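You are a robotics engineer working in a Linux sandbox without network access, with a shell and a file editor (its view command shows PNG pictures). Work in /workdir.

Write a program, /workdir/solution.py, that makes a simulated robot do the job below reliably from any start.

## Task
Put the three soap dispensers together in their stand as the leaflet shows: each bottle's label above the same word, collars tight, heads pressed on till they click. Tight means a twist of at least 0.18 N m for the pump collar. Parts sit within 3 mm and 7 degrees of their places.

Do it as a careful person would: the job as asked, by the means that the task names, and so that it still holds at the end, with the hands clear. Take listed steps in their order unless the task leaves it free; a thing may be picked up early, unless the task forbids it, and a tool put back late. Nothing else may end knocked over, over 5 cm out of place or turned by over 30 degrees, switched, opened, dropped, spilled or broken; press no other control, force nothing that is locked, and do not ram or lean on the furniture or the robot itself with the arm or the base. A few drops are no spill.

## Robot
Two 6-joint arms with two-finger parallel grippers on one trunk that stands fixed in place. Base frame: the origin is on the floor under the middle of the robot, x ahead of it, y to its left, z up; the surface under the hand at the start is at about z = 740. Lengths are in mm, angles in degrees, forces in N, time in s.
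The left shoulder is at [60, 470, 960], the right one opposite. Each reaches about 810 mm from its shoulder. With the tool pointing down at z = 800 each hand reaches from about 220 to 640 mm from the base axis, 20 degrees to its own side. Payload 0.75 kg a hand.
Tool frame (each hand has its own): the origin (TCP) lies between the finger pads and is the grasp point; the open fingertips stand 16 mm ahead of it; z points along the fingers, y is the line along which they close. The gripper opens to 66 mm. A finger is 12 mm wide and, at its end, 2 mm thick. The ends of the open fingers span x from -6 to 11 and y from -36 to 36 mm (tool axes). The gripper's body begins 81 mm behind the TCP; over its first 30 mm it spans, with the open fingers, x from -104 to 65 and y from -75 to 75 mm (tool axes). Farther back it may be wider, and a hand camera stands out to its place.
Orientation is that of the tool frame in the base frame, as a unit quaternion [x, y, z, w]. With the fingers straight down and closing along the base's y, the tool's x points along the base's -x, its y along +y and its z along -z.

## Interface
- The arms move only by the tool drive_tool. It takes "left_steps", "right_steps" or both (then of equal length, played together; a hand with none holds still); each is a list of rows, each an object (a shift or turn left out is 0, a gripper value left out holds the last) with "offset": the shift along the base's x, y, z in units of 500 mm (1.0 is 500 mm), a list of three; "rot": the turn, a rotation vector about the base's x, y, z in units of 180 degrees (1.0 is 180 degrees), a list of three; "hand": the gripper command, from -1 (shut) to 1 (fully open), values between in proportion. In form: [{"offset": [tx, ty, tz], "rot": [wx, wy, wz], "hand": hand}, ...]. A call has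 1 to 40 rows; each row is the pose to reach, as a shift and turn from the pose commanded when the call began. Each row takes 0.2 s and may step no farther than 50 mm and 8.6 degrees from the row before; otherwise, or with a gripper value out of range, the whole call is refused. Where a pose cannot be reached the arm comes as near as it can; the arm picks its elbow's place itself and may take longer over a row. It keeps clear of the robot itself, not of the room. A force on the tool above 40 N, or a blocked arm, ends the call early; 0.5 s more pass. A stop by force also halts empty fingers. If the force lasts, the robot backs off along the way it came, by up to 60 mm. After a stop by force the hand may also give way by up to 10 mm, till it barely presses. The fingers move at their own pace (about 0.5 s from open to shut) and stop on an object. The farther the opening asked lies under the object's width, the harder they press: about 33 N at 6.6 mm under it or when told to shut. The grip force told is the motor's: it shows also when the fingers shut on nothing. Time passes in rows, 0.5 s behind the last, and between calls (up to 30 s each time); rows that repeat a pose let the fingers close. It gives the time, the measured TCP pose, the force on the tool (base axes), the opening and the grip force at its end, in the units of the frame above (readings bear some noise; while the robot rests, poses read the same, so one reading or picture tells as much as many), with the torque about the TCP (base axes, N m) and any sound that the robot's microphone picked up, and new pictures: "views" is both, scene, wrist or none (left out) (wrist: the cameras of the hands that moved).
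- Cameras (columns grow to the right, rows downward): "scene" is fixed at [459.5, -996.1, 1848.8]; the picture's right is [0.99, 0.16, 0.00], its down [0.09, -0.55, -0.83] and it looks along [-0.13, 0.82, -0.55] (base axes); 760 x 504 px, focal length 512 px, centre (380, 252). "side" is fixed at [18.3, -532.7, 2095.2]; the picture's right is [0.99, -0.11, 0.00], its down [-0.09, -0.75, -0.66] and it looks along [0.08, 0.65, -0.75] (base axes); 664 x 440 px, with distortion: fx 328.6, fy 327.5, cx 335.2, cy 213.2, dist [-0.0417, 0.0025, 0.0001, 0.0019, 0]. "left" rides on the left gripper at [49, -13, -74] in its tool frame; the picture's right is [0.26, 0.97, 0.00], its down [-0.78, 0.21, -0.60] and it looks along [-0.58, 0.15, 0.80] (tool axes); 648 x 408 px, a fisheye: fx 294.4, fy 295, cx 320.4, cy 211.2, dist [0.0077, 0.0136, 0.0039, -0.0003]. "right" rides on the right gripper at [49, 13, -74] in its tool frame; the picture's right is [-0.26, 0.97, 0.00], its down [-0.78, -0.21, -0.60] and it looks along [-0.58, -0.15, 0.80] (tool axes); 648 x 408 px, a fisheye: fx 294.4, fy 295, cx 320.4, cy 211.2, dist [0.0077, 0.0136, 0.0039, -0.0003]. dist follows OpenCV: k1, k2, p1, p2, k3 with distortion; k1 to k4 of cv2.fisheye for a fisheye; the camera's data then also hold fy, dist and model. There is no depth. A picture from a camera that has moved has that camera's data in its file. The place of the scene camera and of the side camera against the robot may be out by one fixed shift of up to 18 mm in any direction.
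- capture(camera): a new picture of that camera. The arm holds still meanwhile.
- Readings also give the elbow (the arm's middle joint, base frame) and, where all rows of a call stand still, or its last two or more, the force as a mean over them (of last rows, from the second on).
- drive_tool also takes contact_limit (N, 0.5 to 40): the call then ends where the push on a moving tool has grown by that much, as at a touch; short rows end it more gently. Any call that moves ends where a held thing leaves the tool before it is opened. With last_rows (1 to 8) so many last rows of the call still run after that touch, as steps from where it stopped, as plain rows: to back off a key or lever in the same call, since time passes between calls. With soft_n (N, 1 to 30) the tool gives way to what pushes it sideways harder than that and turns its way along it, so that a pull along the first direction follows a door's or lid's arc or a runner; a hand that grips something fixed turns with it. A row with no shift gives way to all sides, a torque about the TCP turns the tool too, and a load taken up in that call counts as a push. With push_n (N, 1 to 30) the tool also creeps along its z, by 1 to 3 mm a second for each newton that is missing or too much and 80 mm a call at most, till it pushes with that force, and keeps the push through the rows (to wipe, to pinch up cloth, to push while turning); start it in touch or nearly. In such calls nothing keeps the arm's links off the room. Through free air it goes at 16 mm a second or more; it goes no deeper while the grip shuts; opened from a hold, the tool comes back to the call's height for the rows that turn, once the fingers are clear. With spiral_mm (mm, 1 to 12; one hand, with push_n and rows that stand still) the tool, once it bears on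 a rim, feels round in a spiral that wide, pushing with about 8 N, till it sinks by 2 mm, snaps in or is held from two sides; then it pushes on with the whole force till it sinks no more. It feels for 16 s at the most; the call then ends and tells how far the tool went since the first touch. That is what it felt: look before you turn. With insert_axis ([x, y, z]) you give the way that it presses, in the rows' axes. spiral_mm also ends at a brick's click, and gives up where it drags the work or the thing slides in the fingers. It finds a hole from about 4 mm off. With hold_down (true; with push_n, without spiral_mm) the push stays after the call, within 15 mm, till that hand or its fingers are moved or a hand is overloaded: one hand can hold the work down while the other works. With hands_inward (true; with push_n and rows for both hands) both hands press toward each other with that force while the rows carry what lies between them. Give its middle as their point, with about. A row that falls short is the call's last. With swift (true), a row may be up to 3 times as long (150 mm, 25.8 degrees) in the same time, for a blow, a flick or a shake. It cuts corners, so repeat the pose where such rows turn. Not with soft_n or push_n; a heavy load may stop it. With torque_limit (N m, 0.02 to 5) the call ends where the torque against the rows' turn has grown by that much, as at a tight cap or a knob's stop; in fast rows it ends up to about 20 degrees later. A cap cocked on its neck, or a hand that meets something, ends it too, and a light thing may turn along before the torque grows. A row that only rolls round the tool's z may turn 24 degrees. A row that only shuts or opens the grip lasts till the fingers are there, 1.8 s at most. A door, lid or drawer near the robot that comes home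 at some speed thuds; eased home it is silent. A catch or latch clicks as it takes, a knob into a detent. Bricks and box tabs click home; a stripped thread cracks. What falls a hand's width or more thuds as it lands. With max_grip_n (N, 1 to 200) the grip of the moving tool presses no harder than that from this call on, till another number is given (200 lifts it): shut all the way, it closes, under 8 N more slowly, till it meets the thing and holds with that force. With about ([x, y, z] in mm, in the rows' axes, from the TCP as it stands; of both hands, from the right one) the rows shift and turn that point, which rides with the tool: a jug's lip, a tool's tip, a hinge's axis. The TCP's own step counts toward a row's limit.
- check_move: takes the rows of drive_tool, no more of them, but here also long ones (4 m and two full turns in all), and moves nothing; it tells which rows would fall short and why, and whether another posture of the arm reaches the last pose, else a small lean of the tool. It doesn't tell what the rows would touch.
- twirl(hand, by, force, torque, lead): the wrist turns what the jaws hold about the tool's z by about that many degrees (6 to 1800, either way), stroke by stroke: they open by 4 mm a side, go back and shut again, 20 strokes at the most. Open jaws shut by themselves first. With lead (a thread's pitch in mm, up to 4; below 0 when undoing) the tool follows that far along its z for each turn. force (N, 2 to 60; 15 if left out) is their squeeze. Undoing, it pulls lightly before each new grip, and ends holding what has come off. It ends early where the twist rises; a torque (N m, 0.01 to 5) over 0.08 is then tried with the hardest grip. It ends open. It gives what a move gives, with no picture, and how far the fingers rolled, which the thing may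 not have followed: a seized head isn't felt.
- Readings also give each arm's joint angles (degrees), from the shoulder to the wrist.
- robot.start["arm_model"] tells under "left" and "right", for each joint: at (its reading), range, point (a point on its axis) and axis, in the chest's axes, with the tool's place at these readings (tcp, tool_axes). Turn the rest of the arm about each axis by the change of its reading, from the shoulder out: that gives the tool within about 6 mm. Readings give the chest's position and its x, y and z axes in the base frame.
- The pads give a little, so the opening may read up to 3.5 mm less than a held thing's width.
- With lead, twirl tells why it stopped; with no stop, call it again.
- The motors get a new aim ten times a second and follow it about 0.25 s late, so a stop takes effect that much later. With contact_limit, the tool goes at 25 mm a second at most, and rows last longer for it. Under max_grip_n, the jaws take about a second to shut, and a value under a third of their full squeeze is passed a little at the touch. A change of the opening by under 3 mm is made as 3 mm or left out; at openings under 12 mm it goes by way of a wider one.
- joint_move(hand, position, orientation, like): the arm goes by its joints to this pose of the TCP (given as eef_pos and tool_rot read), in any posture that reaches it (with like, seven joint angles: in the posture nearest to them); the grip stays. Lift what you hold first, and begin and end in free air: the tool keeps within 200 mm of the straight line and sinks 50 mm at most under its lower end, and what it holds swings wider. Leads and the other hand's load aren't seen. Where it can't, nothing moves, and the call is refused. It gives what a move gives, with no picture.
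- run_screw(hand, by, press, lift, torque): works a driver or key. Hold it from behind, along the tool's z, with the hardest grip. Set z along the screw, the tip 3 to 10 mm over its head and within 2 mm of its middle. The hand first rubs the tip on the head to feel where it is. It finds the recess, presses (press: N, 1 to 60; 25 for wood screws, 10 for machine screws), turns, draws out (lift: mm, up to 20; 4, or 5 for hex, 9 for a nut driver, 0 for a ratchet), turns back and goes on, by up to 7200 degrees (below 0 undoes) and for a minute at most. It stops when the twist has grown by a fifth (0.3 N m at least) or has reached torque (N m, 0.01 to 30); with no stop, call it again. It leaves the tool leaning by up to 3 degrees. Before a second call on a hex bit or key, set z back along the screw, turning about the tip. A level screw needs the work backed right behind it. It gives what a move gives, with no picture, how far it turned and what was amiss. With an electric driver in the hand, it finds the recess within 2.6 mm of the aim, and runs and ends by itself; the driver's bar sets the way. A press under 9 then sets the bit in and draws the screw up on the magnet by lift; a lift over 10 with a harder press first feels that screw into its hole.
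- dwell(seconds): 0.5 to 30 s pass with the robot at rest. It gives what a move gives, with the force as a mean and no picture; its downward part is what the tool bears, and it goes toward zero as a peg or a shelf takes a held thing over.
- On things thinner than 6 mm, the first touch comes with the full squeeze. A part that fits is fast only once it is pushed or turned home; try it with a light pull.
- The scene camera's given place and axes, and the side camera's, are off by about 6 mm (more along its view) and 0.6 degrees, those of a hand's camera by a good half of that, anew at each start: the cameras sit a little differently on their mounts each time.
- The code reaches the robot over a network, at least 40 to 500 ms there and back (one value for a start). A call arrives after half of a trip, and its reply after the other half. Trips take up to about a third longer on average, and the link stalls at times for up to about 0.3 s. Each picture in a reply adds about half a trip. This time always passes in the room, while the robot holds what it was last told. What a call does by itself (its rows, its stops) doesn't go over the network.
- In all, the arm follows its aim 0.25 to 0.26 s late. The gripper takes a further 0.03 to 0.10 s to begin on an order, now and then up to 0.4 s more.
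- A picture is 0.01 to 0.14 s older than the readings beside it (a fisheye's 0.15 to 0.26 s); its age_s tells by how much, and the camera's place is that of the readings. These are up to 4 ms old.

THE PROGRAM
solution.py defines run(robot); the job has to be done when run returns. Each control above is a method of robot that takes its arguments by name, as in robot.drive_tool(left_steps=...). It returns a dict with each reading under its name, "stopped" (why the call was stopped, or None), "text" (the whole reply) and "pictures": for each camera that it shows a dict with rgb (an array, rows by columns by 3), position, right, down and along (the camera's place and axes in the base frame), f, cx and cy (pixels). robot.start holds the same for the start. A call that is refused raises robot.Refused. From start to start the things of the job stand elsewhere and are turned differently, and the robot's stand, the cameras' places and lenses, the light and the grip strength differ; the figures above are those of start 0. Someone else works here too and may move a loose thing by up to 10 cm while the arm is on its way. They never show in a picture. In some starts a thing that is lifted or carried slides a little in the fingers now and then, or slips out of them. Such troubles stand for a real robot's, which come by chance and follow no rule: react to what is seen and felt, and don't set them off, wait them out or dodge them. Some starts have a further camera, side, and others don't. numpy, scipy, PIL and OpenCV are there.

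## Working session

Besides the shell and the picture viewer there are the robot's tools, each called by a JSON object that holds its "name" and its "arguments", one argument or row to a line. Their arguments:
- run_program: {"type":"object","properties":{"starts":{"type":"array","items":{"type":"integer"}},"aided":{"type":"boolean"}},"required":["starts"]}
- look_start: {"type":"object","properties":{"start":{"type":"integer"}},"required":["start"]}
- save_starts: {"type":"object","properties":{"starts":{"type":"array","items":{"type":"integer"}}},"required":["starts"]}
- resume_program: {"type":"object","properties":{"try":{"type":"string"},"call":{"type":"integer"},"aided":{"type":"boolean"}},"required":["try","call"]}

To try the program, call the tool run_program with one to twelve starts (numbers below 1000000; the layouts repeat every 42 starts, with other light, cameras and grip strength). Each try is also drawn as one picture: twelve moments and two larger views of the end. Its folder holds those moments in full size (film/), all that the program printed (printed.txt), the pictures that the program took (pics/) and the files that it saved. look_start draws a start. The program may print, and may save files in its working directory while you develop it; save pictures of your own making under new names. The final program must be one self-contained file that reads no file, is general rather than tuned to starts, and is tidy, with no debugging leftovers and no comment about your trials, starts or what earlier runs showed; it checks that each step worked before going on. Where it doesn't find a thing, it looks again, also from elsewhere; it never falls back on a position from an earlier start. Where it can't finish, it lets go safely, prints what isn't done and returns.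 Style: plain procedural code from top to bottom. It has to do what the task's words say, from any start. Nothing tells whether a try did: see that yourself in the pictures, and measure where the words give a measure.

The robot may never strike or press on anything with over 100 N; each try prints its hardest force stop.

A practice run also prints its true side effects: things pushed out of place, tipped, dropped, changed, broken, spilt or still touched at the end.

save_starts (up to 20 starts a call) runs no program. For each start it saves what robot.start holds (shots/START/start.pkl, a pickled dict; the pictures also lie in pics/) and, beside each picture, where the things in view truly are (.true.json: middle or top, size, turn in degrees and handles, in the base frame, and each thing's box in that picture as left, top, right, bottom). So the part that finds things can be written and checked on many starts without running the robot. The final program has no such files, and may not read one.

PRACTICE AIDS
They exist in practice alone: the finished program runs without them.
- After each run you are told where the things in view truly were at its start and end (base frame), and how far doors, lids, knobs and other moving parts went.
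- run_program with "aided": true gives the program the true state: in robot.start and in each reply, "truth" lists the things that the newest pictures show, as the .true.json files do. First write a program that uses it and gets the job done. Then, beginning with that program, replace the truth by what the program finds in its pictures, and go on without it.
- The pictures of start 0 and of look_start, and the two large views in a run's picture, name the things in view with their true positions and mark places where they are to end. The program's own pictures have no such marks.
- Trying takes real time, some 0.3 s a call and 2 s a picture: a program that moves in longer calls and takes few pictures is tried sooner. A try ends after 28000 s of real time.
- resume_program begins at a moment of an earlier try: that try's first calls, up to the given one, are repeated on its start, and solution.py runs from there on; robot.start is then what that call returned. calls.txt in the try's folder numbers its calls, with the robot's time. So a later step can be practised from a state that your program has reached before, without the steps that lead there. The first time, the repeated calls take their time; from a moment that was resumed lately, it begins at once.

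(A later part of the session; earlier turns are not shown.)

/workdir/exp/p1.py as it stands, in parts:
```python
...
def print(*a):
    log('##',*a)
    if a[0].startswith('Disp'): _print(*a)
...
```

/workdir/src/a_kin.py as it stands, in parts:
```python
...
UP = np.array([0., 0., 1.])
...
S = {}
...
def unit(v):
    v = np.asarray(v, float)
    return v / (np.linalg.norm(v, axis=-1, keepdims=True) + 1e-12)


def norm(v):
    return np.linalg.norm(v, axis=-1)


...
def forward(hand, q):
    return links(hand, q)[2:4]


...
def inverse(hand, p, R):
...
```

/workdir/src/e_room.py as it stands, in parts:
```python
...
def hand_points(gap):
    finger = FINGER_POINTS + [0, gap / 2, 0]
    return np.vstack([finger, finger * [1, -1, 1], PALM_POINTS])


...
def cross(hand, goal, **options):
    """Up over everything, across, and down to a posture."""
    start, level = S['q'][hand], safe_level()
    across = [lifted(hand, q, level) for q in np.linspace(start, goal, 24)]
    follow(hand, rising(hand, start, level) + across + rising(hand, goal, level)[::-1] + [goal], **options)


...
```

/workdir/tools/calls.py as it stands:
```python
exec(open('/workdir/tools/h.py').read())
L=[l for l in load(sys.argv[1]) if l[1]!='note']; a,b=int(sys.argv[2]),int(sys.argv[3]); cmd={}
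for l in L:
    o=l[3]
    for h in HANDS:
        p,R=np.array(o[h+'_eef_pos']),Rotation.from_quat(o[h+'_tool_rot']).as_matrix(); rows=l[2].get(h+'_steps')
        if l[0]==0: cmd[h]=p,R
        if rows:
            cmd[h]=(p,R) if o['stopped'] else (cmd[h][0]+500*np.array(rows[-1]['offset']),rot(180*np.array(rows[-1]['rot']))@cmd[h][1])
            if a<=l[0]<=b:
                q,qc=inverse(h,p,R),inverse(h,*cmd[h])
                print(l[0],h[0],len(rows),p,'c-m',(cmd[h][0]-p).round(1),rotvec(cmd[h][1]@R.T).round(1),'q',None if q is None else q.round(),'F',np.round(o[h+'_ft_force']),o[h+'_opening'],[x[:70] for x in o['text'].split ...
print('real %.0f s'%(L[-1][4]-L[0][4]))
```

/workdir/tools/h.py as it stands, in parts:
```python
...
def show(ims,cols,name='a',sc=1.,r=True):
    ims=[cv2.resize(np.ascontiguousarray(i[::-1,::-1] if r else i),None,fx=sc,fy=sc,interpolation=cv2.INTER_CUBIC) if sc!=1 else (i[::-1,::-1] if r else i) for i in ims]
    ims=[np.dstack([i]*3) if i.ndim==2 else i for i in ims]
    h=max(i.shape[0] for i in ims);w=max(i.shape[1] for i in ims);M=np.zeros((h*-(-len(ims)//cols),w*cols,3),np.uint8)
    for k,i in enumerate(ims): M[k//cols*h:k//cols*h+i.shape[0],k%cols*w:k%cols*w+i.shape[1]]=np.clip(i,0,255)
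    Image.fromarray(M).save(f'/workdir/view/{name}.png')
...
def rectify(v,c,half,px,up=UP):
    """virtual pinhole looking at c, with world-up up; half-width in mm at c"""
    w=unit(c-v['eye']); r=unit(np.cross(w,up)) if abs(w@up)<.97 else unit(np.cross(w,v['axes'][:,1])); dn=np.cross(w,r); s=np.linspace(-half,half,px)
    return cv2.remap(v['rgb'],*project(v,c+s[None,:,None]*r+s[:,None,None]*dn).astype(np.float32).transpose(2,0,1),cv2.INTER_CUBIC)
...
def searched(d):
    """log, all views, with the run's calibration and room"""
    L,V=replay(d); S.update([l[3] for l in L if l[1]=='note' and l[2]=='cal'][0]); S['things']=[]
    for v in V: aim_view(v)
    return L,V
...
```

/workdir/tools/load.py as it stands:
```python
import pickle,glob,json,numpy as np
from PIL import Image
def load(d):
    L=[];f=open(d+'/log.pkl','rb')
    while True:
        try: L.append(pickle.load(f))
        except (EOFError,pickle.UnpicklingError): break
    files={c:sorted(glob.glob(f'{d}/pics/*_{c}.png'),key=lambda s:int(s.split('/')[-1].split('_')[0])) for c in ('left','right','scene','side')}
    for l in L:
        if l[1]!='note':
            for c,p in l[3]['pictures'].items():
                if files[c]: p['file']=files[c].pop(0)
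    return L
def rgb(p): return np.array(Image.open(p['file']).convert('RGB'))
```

```bash
cd /workdir; tail -4 runs/019_start35/dev.txt | cut -c1-300; python tools/calls.py runs/019_start35 29 36 | cut -c1-200; cat > /tmp/v1.py <<'E'
exec(open('/workdir/tools/h.py').read())
d='runs/019_start35'; L,V=searched(d); out=[]
for v in V:
    if 14<v['n']<28:
        o=[l[3] for l in L if l[0]==v['n'] and l[1]!='note'][0]
        q=inverse('left',np.array(o['left_eef_pos']),Rotation.from_quat(o['left_tool_rot']).as_matrix()); p,R=forward('left',q+S['offset']['left']); c=p+R@[0,0,-70.]
        im=rectify(v,c,140,520); im=(255*(im/255.)**.55).astype(np.uint8); w=unit(c-v['eye']); r=unit(np.cross(w,UP)); dn=np.cross(w,r); print(v['n'],norm(c-v['eye']),w@R)
        P=hand_points(o['left_opening'])@R.T+p-v['eye']; P=P/(P@w)[:,None]*norm(c-v['eye']); uv=(np.stack([P@r,P@dn],1)/140+1)/2*519
        for u in uv.round().astype(int): cv2.circle(im,tuple(int(x) for x in u),1,(0,255,255),-1)
        out.append(im)
show(out[:6],3,r=False)
E
python /tmp/v1.py
```

```text
11 59s room cpu 21
31 143s grip 35.4 [ 548.74 -170.14  817.18] [-15.5, -9.9, 1.9]
32 145s 6 [-1.13 -2.3  -1.14] [13.8, 8.7, -6.3] []
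33 147s 15 [ 0.49 -0.3  12.74] [22.1, 14.9, -3.7] []
29 r 12 [ 548.9 -166.6  902.7] c-m [ 1.1  3.1 -1.2] [-0.2 -2.3  0.1] q [ 32.  52.  36.  -1.  91. -58.] F [8. 4. 4.] 66.0 
30 r 9 [ 548.5 -166.7  835.4] c-m [ 0.9  3.  -6.7] [-0.4 -1.8  0.3] q [ 32.  55.  44.  -1.  81. -58.] F [2. 1. 5.] 66.0 
31 r 2 [ 548.7 -167.1  835.1] c-m [ 0.9  3.  -5.5] [-0.3 -1.9  0.3] q [ 32.  55.  44.  -1.  81. -58.] F [-16. -10.   2.] 35.4 
32 r 3 [ 547.4 -167.8  835.8] c-m [ 3.8  6.1 18.9] [ 1.  -3.4  0.2] q [ 32.  55.  44.  -1.  81. -58.] F [14.  9. -6.] 35.4 
33 r 6 [ 548.9 -165.9  849.7] c-m [ 4.5  5.5 18.1] [ 0.9 -3.6 -0.1] q [ 32.  54.  43.  -1.  83. -58.] F [22. 15. -4.] 35.4 
34 r 5 [ 547.2 -167.   835.3] c-m [ 1.8  3.9 -6.6] [-0.1 -2.1 -0. ] q [ 32.  55.  44.  -1.  82. -58.] F [-4. -2.  6.] 35.4 
35 r 3 [ 547.3 -166.9  836.5] c-m [4.  2.7 2.5] [ 0.1 -2.7  0.1] q [ 32.  55.  44.  -1.  82. -58.] F [-13.  -8.  -2.] 66.0 
36 r 8 [ 547.7 -166.7  891.9] c-m [ 3.1  2.2 18.4] [ 0.8 -3.6  0.2] q [ 32.  54.  35.  -1.  92. -58.] F [ 4.  2. -6.] 66.0 
real 274 s
16 314.99235250467245 [-0.04  0.99  0.1 ]
18 314.49003860503547 [0.67 0.73 0.11]
20 315.70914915268247 [0.99 0.05 0.1 ]
22 314.6915452673193 [ 0.73 -0.68  0.1 ]
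25 314.8623238924401 [-0.73  0.68  0.09]
27 315.03323512243026 [-0.99 -0.04  0.12]
```

View /workdir/view/a.png

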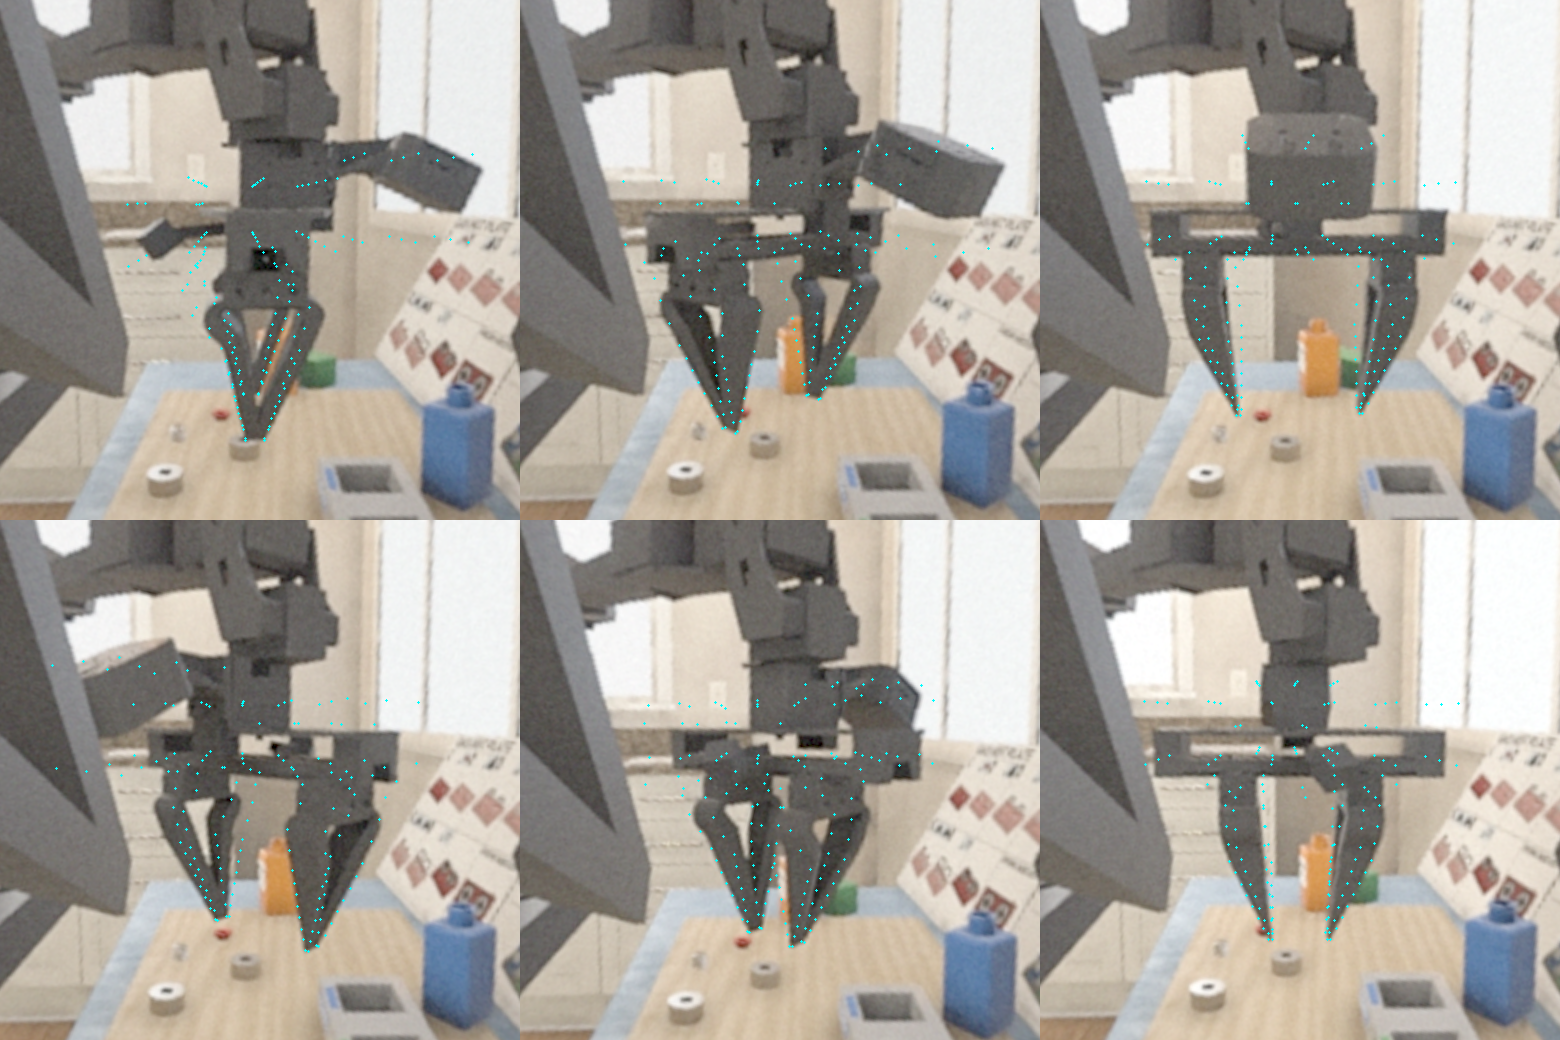

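```bash
cd /workdir && ls && wc -l src/*.py && ls exp tools runs | head -100
```

```text
__pycache__
exp
pics
runs
shots
solution.py
src
src_old1
src_old2
src_old3
src_old4
src_old5
start0
tools
view
  107 src/a_kin.py
  209 src/b_motion.py
  173 src/c_camera.py
  181 src/d_shapes.py
  155 src/e_room.py
  187 src/f_plan.py
  312 src/g_find.py
  186 src/h_search.py
  370 src/i_handle.py
  120 src/j_stand.py
   63 src/k_run.py
 2063 total
exp:
common.py
dev.py
e1.py
e2.py
e3.py
e4.py
e5.py
e6.py
e7.py
p1.py

runs:
002_start1
005_start0
006_start0
007_start0
007_start2
007_start3
008_start0
008_start1
008_start17
008_start18
008_start21
008_start28
008_start3
008_start32
008_start36
008_start37
008_start4
008_start5
009_start44
009_start48
009_start49
009_start50
009_start52
009_start53
009_start57
009_start64
009_start66
009_start72
010_start12
010_start24
010_start39
010_start4
011_start108
011_start43
011_start46
011_start54
011_start74
011_start81
012_start108
012_start116
012_start150
012_start43
012_start74
012_start85
013_start123
013_start165
013_start192
013_start234
013_start276
013_start318
013_start88
013_start96
014_start850
014_start853
014_start855
014_start857
014_start869
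014_start871
014_start872
014_start873
014_start875
014_start876
014_start880
014_start881
015_start423
015_start424
015_start425
015_start428
015_start437
015_start438
015_start444
015_start449
015_start450
015_start452
015_start456
015_start457
016_start1013
016_start1014
016_start1020
016_start1023
016_start1030
016_start1047
017_start1056
017_start1059
017_start1064
017_start1066
017_start1069
```

```bash
cd /workdir && cat src/a_kin.py src/b_motion.py src/c_camera.py
```

```text
import itertools

import numpy as np
import cv2
from scipy import ndimage
from scipy.spatial.transform import Rotation

cv2.setNumThreads(1)

# ---------------------------------------------------------------- arm geometry

HANDS = ('left', 'right')
SIDE = {'left': -1, 'right': 1}
OTHER = {'left': 'right', 'right': 'left'}
UP = np.array([0., 0., 1.])
DOWN = np.diag([-1., 1., -1.])
JOINT_LOW = np.array([-120, -95, 24, -165, 14, -168.])
JOINT_HIGH = np.array([120, 70.5, 148, 165, 121, 168.])
WRIST_TO_TCP = 199.75
S = {}


class Trouble(Exception):
    pass


def unit(v):
    v = np.asarray(v, float)
    return v / (np.linalg.norm(v, axis=-1, keepdims=True) + 1e-12)


def norm(v):
    return np.linalg.norm(v, axis=-1)


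def wrap(angle):
    return (angle + 180) % 360 - 180


def rot_z(angle):
    c, s = np.cos(np.radians(angle)), np.sin(np.radians(angle))
    return np.array([[c, -s, 0], [s, c, 0], [0, 0, 1]])


def rot_y(angle):
    c, s = np.cos(np.radians(angle)), np.sin(np.radians(angle))
    return np.array([[c, 0, s], [0, 1, 0], [-s, 0, c]])


def rot(vector):
    return cv2.Rodrigues(np.radians(np.asarray(vector, float)))[0]


def rotvec(R):
    return Rotation.from_matrix(R).as_rotvec(degrees=True)


def heading(v):
    return np.degrees(np.arctan2(v[1], v[0]))


def tool_frame(yaw, tilt=0.):
    """Fingers down; the camera looks toward yaw and the fingers lean that way by tilt."""
    return rot_z(yaw) @ rot_y(-tilt) @ DOWN


def shoulder(hand):
    return np.array([60., -470. * SIDE[hand], 960.])


def links(hand, q):
    """Elbow, wrist, TCP and the frames that carry the six joint axes."""
    s = SIDE[hand]
    R1 = rot_z(s * q[0])
    elbow = shoulder(hand) + R1 @ rot_y(q[1]) @ [60., 0., 300.]
    R3 = R1 @ rot_y(q[1] + q[2])
    wrist = elbow + 300 * R3[:, 2]
    R4 = R3 @ rot_z(s * q[3])
    R6 = R4 @ rot_y(q[4]) @ rot_z(s * q[5])
    axes = np.array([s * UP, R1[:, 1], R1[:, 1], s * R3[:, 2], R4[:, 1], s * R6[:, 2]])
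    return elbow, wrist, wrist + WRIST_TO_TCP * R6[:, 2], R6, axes


def forward(hand, q):
    return links(hand, q)[2:4]


def jacobian(hand, q, point):
    """Shift of a point on the tool (mm) and turn of the tool (degrees) per degree of each joint."""
    elbow, wrist, _, _, axes = links(hand, q)
    pivots = np.array([shoulder(hand), shoulder(hand), elbow, wrist, wrist, wrist])
    return np.vstack([np.cross(axes, point - pivots).T * np.pi / 180, axes.T])


def inverse(hand, p, R):
    s = SIDE[hand]
    w = p - WRIST_TO_TCP * R[:, 2] - shoulder(hand)
    upper, crank = np.hypot(60, 300), np.degrees(np.arctan2(60, 300))
    c = (w @ w - upper ** 2 - 300 ** 2) / (600 * upper)
    if abs(c) > 1:
        return None
    bend = np.arccos(c)
    lean = np.degrees(np.arctan2(np.hypot(w[0], w[1]), w[2]) - np.arctan2(300 * np.sin(bend), upper + 300 * c))
    M = (rot_z(heading(w)) @ rot_y(lean + np.degrees(bend))).T @ R
    return np.array([s * heading(w), lean - crank, np.degrees(bend) + crank, s * heading(M[:, 2]),
                     np.degrees(np.arccos(np.clip(M[2, 2], -1, 1))), s * heading([-M[2, 0], M[2, 1]])])



# ---------------------------------------------------------------- moving the arms

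# Degrees that each joint gives under one N m.
GIVE = np.array([.18, .18, .16, .55, .55, .55])
TIP = np.array([3., 0., 16.])


def take(reply):
    """Keep a reply's readings and hand pictures."""
    S['reply'] = reply
    S['snaps'] += 'snap' in reply.get('text', '').partition('heard')[2]
    for hand in HANDS:
        R = Rotation.from_quat(reply[hand + '_tool_rot']).as_matrix()
        q = inverse(hand, np.array(reply[hand + '_eef_pos']), R)
        if q is not None:
            S['q'][hand] = q
        if hand in reply.get('pictures', {}):
            keep_view(hand, reply['pictures'][hand])
    return reply


def pose(hand):
    return forward(hand, S['q'][hand] + S['offset'][hand])


def place_of(hand, point=TIP):
    p, R = pose(hand)
    return p + R @ point


def opening(hand):
    return S['reply'][hand + '_opening']


def joints_for(hand, p, R, point=TIP, margin=0.):
    """Joint readings that bring a point of the tool to p, or None where the arm can't."""
    q = inverse(hand, p - R @ point, R)
    if q is None:
        return None
    q = q - S['offset'][hand]
    return q if np.all((q > JOINT_LOW + margin) & (q < JOINT_HIGH - margin)) else None


def sag_and_friction(hand, q):
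    """How far each joint's command has to lead it to bear the arm's weight, and how much more to move it."""
    arm, tool = (np.degrees(jacobian(hand, q, point)[2]) / 500 for point in links(hand, q)[1:3])
    sag = arm * [0, 1.15, .69, 0, 0, 0] + (tool - arm) * [0, 0, .22, 1.36, .53, 0]
    return sag, np.array([.12, max(.3, .95 * abs(arm[1]) - .1), .38, .1, .14, .15])


def guess_aim(hand):
    """Where the command lies isn't told. At first, and after a move that was cut short, it is taken from the readings."""
    S['aim'][hand] = S['q'][hand] + sag_and_friction(hand, S['q'][hand])[0]
    S['trims'][hand] = 0


def trim_aim(hand, goal):
    """What the tool missed a goal by in free air tells how its command differs from the one reckoned."""
    (p, R), (goal_p, goal_R), (aim_p, aim_R) = (forward(hand, q) for q in (S['q'][hand], goal, S['aim'][hand]))
    S['trims'][hand] = count = 1 if norm(p - goal_p) > 10 else min(S['trims'][hand] + 1, 8)
    aim = inverse(hand, aim_p + (p - goal_p) / count, aim_R @ rot(rotvec(goal_R.T @ R) / count))
    S['aim'][hand] = S['aim'][hand] if aim is None else aim


def play(aims, gaps, **options):
    """Send commanded postures as rows, with an opening for each row (None holds it)."""
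    for hand, postures in aims.items():
        p0, R0 = forward(hand, S['aim'][hand])
        options[hand + '_steps'] = rows = []
        for q, gap in zip(postures, gaps):
            p, R = forward(hand, q)
            rows.append({'offset': ((p - p0) / 500).tolist(), 'rot': (rotvec(R @ R0.T) / 180).tolist()})
            if gap is not None:
                rows[-1]['hand'] = float(np.clip(gap / 33 - 1, -1, 1))
    try:
        reply = take(S['robot'].drive_tool(**options))
    except S['robot'].Refused as why:
        for hand in aims:
            guess_aim(hand)
        raise Trouble('a move was refused: %s' % why)
    reply['whole'] = not reply['stopped'] and 'out of reach' not in reply['text']
    for hand, postures in aims.items():
        S['aim'][hand] = postures[-1]
        if not reply['whole']:
            guess_aim(hand)
    return reply


def unhindered(reply):
    if reply['stopped']:
        raise Trouble('a move ended early: %s' % reply['stopped'])


def drive(paths, gap=None, late=False, **options):
    """Play joint paths, leading each joint by its sag and friction. Late: the fingers move only at the end."""
    count = max(len(path) for path in paths.values())
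    aims = {}
    for hand, path in paths.items():
        last, aims[hand] = S['q'][hand], []
        sag = sag_and_friction(hand, last)[0]
        strain = S['aim'][hand] - last - sag
        for q in list(path) + [path[-1]] * (count - len(path)):
            sag, friction = sag_and_friction(hand, q)
            step = q - last
            most = np.minimum(12 * abs(step), 1.2) * (abs(step) > 1e-3)
            strain = strain + np.clip(friction * np.sign(step) - strain, -most, most)
            aims[hand].append(q + sag + strain)
            last = q
    return play(aims, [None if late else gap] * (count - 1) + [gap], **options)


def paced(hand, joints_at, speed):
    """Rows along a way (share 0 to 1) that start and end gently and keep within a row's limits."""
    for count in range(1, 39):
        share = np.arange(count + 1) / count
        share = share - .75 * np.sin(2 * np.pi * share) / (2 * np.pi)
        path = [joints_at(s) for s in share]
        if any(q is None for q in path):
            return None
        frames = [forward(hand, q) for q in path]
        if all(norm(a[0] - b[0]) < speed and norm(rotvec(a[1] @ b[1].T)) < 6.5 for a, b in zip(frames, frames[1:])):
            return path[1:]
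    return []


def swing_path(hand, goal, speed):
    """By the joints, but with the fingertips never under the lower end."""
    start = S['q'][hand]
    heights = [forward(hand, q)[0][2] for q in (start, goal)]

    def joints_at(share):
        q = start + share * (goal - start)
        p, R = forward(hand, q)
        level = inverse(hand, p + UP * max(0, np.interp(share, [0, 1], heights) - p[2]), R)
        return q if level is None else level
    return paced(hand, joints_at, speed)


def swing(goals, speed=34, **options):
    paths = {hand: swing_path(hand, q, speed) for hand, q in goals.items()}
    if not all(paths.values()):
        swing({hand: (S['q'][hand] + q) / 2 for hand, q in goals.items()}, speed)
        return swing(goals, speed, **options)
    return drive({hand: path + path[-1:] for hand, path in paths.items()}, **options)


def line_path(hand, p, R, point, speed):
    p0, R0 = place_of(hand, point), pose(hand)[1]
    turn = rotvec(R @ R0.T)
    return paced(hand, lambda s: joints_for(hand, p0 + s * (p - p0), rot(s * turn) @ R0, point, -6), speed)


def slide(hand, p, R, point=TIP, speed=25, **options):
    """A point of the tool goes straight to p."""
    path = line_path(hand, p, R, point, speed)
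    if not path:
        raise Trouble('the %s arm has no straight way there' % hand)
    return drive({hand: path + path[-1:]}, **options)


def settle(hand, p, R, point=TIP, across=.7, along=1.5, tries=5):
    """Small corrections. The shoulder sticks and jumps, so the other joints make them where they can."""
    for _ in range(tries):
        here, now = place_of(hand, point), pose(hand)[1]
        miss, turn = p - here, rotvec(R @ now.T)
        if norm(miss[:2]) < across and abs(miss[2]) < along and norm(turn) < 1.8:
            return True
        weight = np.array([2 / across, 2 / across, 2 / along, 1, 1, 1])
        J = jacobian(hand, S['q'][hand] + S['offset'][hand], here) * weight[:, None]
        wanted, best = np.r_[miss, turn] * weight, None
        for held, cost in (([], 4.), ([1], 1.), ([1, 2], 0.)):
            free = J.copy()
            free[:, held] = 0
            step = np.linalg.solve(free.T @ free + .05 * np.eye(6), free.T @ wanted)
            cost += norm(free @ step - wanted) ** 2
            if best is None or cost < best[0]:
                best = cost, step
        drive({hand: [S['q'][hand] + np.clip(best[1], -1.5, 1.5)] * 2})
    return norm((p - place_of(hand, point))[:2]) < across


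def hold_still(hand, gap=None, firm=1., **options):
    """Take the strain out of the arm, but for a share of what friction holds; then open or shut the fingers."""
    sag, friction = sag_and_friction(hand, S['q'][hand])
    start, rest = S['aim'][hand], S['q'][hand] + sag
    eased = rest + np.clip(start - rest, -firm * friction, firm * friction)
    strain = abs(eased - start).max()
    postures = [*np.linspace(start, eased, 2 + int(strain / 2))[1:]] + [eased] * (1 + (strain > .3))
    return play({hand: postures}, [None] * (len(postures) - 1) + [gap], **options)


def bear_down(hand, force, point, depth=0., **options):
    """Press a point of the tool straight down: each joint is led by as much as it gives under that force."""
    here, R = place_of(hand, point), pose(hand)[1]
    q = joints_for(hand, here - depth * UP, R, point, -20)
    torque = -force * np.degrees(jacobian(hand, q + S['offset'][hand], here)[2]) / 1000
    sag, friction = sag_and_friction(hand, q)
    goal = q + sag + GIVE * torque + friction * np.clip(torque, -1, 1)
    postures = np.linspace(S['aim'][hand], goal, 2 + int(force / 6))[1:]
    return play({hand: [*postures, goal]}, [None] * (len(postures) + 1), **options)


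def roll(hand, angle, step=22, **options):
    """Turn the last joint alone, clockwise as the tool looks."""
    start, count = S['aim'][hand], int(abs(angle) / step) + 1
    postures = np.linspace(start, start + [0, 0, 0, 0, 0, SIDE[hand] * angle], count + 1)[1:]
    return play({hand: postures}, [None] * count, **options)


# ---------------------------------------------------------------- hand cameras and their calibration

# Corners of a finger (x, depth behind the pad, z in tool axes): at the tip, halfway up, at the knuckle, at the rail.
FINGER = np.array([[[-.83, -.12, 16], [8.45, 1.78, 16], [8.5, 0, 16], [-1, 2, 16]],
                   [[-17.57, 4.59, -30], [17.73, 21.69, -30], [20, 0, -30], [-12, 20, -30]],
                   [[-22, 5, -51], [32.5, 22, -51], [32, 3, -51], [-15, 22, -51]],
                   [[-12, 5, -62], [37, 22, -62], [36, 4, -62], [-12, 24, -62]],
                   [[-10, 5, -81], [28, 40, -81], [28, 5, -81], [-10, 40, -81]]])


def to_pixels(view, rays):
    """Fisheye projection of points in the camera's axes."""
    radius = np.hypot(rays[..., 0], rays[..., 1]) + 1e-9
    angle = np.arctan2(radius, rays[..., 2])
    k, a2 = view['dist'], angle * angle
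    scale = angle * (1 + a2 * (k[0] + a2 * (k[1] + a2 * (k[2] + a2 * k[3])))) / radius
    return rays[..., :2] * scale[..., None] * view['focal'] + view['centre']


def to_rays(view, pixels):
    xy = (pixels - view['centre']) / view['focal']
    bent = norm(xy) + 1e-9
    angle, k = bent, view['dist']
    for _ in range(6):
        a2 = angle * angle
        angle = bent / (1 + a2 * (k[0] + a2 * (k[1] + a2 * (k[2] + a2 * k[3]))))
    return np.concatenate([xy * (np.sin(angle) / bent)[..., None], np.cos(angle)[..., None]], -1)


def project(view, points):
    return to_pixels(view, (points - view['eye']) @ view['axes'])


def aim_view(view):
    """Where the camera truly stood, by the present calibration."""
    hand = view['hand']
    p, R = view['tool'] = forward(hand, view['q'] + S['offset'][hand])
    place, axes = S['mount'][hand]
    view['eye'] = p + R @ (place + S['shift'][hand])
    view['axes'] = R @ rot(S['lean'][hand]) @ axes
    view.pop('clear', None)


def keep_view(hand, picture):
    axes = Rotation.from_matrix(np.array([picture['right'], picture['down'], picture['along']]).T).as_matrix()
    p, R = forward(hand, S['q'][hand])
    if hand not in S['mount']:
        S['mount'][hand] = R.T @ (picture['position'] - p), R.T @ axes
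    q = inverse(hand, p, axes @ S['mount'][hand][1].T)
    view = {'hand': hand, 'rgb': np.ascontiguousarray(picture['rgb'], np.uint8), 'gap': opening(hand),
            'q': S['q'][hand] if q is None else q, 'dist': picture['dist'],
            'focal': np.array([picture['f'], picture['fy']]), 'centre': np.array([picture['cx'], picture['cy']])}
    aim_view(view)
    S['view'][hand] = view


def on_tool(view, points):
    return points @ view['tool'][1].T + view['tool'][0]


def clear_mask(view, margin):
    """1 where neither a finger nor the lens's rim is in the way."""
    hidden = np.zeros(view['rgb'].shape[:2], np.uint8)
    for side in (1, -1):
        corners = (FINGER + [0, view['gap'] / 2, 0]) * [1, side, 1]
        for low, high in zip(corners, corners[1:]):
            rings = np.linspace(low, high, 4)
            for pair in zip(rings, rings[1:]):
                pixels = project(view, on_tool(view, np.vstack(pair))).round().astype(np.int32)
                cv2.fillConvexPoly(hidden, cv2.convexHull(pixels), 1)
    rows, columns = np.indices(hidden.shape)
    hidden[np.hypot(columns - view['centre'][0], rows - view['centre'][1]) > 318] = 1
    return 1 - cv2.dilate(hidden, np.ones((2 * margin + 1, 2 * margin + 1), np.uint8))


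def clear_map(view):
    if 'clear' not in view:
        view['clear'] = clear_mask(view, 3)
        view['clear'][[0, 1, 2, -3, -2, -1]] = view['clear'][:, [0, -1]] = 0
    return view['clear']


def pixel_values(image, pixels):
    height, width = image.shape
    return image[np.clip(pixels[..., 1] + .5, 0, height - 1).astype(int),
                 np.clip(pixels[..., 0] + .5, 0, width - 1).astype(int)]


def is_clear(view, pixels):
    return pixel_values(clear_map(view), pixels) > 0


def sample(image, pixels):
    """The picture between its pixels, at a table of places."""
    pixels = pixels.astype(np.float32)
    return cv2.remap(image, pixels[..., 0], pixels[..., 1], cv2.INTER_LINEAR, borderMode=cv2.BORDER_REPLICATE)


def finger_misses(view, grey, span):
    """How far the fingers' outlines lie from where they are expected, and how the mount changes that."""
    lines = np.linspace(FINGER[0, :2], FINGER[1, :2], 15)[1:13].transpose(1, 0, 2) + [0, view['gap'] / 2, 0]
    points = on_tool(view, np.array([lines, lines * [1, -1, 1]]))
    pixels = project(view, points)
    normal = unit(np.gradient(pixels, axis=2))[..., ::-1] * [1, -1]
    normal *= np.sign(((pixels - pixels[:, ::-1]) * normal).sum((2, 3), keepdims=True))
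    points, pixels, normal = points.reshape(-1, 3), pixels.reshape(-1, 2), normal.reshape(-1, 2)
    steps = np.arange(-span, span + .1, .25)
    slope = ndimage.gaussian_filter1d(sample(grey, pixels[:, None] + steps[:, None] * normal[:, None]), 4, order=1)
    changes = [-np.broadcast_to(axis, points.shape) for axis in view['tool'][1].T]
    changes += [np.radians(np.cross(points - view['eye'], axis)) for axis in view['tool'][1].T]
    effect = np.array([((project(view, points + .1 * change) - pixels) * normal).sum(1) * 10 for change in changes])
    seen = slope.max(1) > 1.5
    return -steps[slope.argmax(1)][seen], effect.T[seen]


def matched_rays(views):
    """Rays to features that two pictures share."""
    sift = cv2.SIFT_create(nfeatures=1200, contrastThreshold=.015, enable_precise_upscale=True)
    rays, marks, found = [], [], []
    for view in views:
        keys, mark = sift.detectAndCompute(cv2.cvtColor(view['rgb'], cv2.COLOR_RGB2GRAY), 255 * clear_mask(view, 7))
        rays.append(to_rays(view, np.array([key.pt for key in keys]).reshape(-1, 2)))
        marks.append(np.sqrt(mark / mark.sum(1, keepdims=True)) if len(keys) > 10 else None)
    for i in range(len(views)):
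        for j in range(i):
            if marks[i] is None or marks[j] is None:
                continue
            likeness = marks[i] @ marks[j].T
            own, best = np.arange(len(likeness)), likeness.argmax(1)
            first, mutual = likeness[own, best], likeness.argmax(0)[best] == own
            likeness[own, best] = 0
            good = mutual & (1 - first < .55 * (1 - likeness.max(1)))
            if good.sum() >= 10:
                found.append((np.full(good.sum(), i), np.full(good.sum(), j), rays[i][good], rays[j][best[good]]))
    return [np.concatenate(column) for column in zip(*found)]


def calibrate(views, matches):
    """Joint offsets and camera mounts that make the shared rays meet."""
    first, second, rays_a, rays_b = matches
    prior = np.tile([1., .6, .6, 3.5, 2.5, 2.5, 3.5, 3.5, 3.5, .4, .4, .4], 2) ** -2.
    own = {hand: [view for view in views if view['hand'] == hand] for hand in HANDS}
    greys = {hand: np.mean([view['rgb'].mean(2, np.float32) for view in own[hand]], 0) for hand in HANDS}
    x = np.zeros(24)
    for width in (30, 20, 15, 10, 6, 4, 3, 2, 1.5, 1.2, 1, 1, .8, .7, .7, .7, None):
        for k, hand in enumerate(HANDS):
            S['offset'][hand], S['shift'][hand], S['lean'][hand] = np.split(x[12 * k:12 * k + 12], [6, 9])
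        effect = np.zeros((len(views), 6, 24))
        for view, J in zip(views, effect):
            aim_view(view)
            hand, k = view['hand'], 12 * HANDS.index(view['hand'])
            J[:, k:k + 6] = jacobian(hand, view['q'] + S['offset'][hand], view['eye'])
            J[:3, k + 6:k + 9] = J[3:, k + 9:k + 12] = view['tool'][1]
        eyes, axes = np.array([v['eye'] for v in views]), np.array([v['axes'] for v in views])
        a, b = np.einsum('nij,nj->ni', axes[first], rays_a), np.einsum('nij,nj->ni', axes[second], rays_b)
        base, normal = eyes[second] - eyes[first], np.cross(a, b)
        scale = 294 / np.sqrt(norm(np.cross(base, a)) ** 2 + norm(np.cross(base, b)) ** 2 + 400)
        miss = (normal * base).sum(1) * scale
        if width is None:
            return np.mean(abs(miss) < 1)
        turn_a, turn_b = np.radians(np.cross(a, np.cross(b, base))), np.radians(np.cross(b, np.cross(base, a)))
        G = (np.einsum('nk,nkm->nm', np.hstack([-normal, turn_a]), effect[first]) +
             np.einsum('nk,nkm->nm', np.hstack([normal, turn_b]), effect[second])) * scale[:, None]
        weight = .25 / (1 + (miss / width) ** 2) ** 2
        H, g = G.T @ (G * weight[:, None]) + np.diag(prior), G.T @ (weight * miss) + prior * x
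        for k, hand in enumerate(HANDS if width < 2.5 else ()):
            miss, G = finger_misses(own[hand][0], greys[hand], 5 * width ** 2 + 2)
            weight, mount = 6 / (1 + (miss / width ** 3) ** 2), slice(12 * k + 6, 12 * k + 12)
            H[mount, mount] += G.T @ (G * weight[:, None])
            g[mount] += G.T @ (weight * miss)
        x = x - np.linalg.solve(H, g)
```

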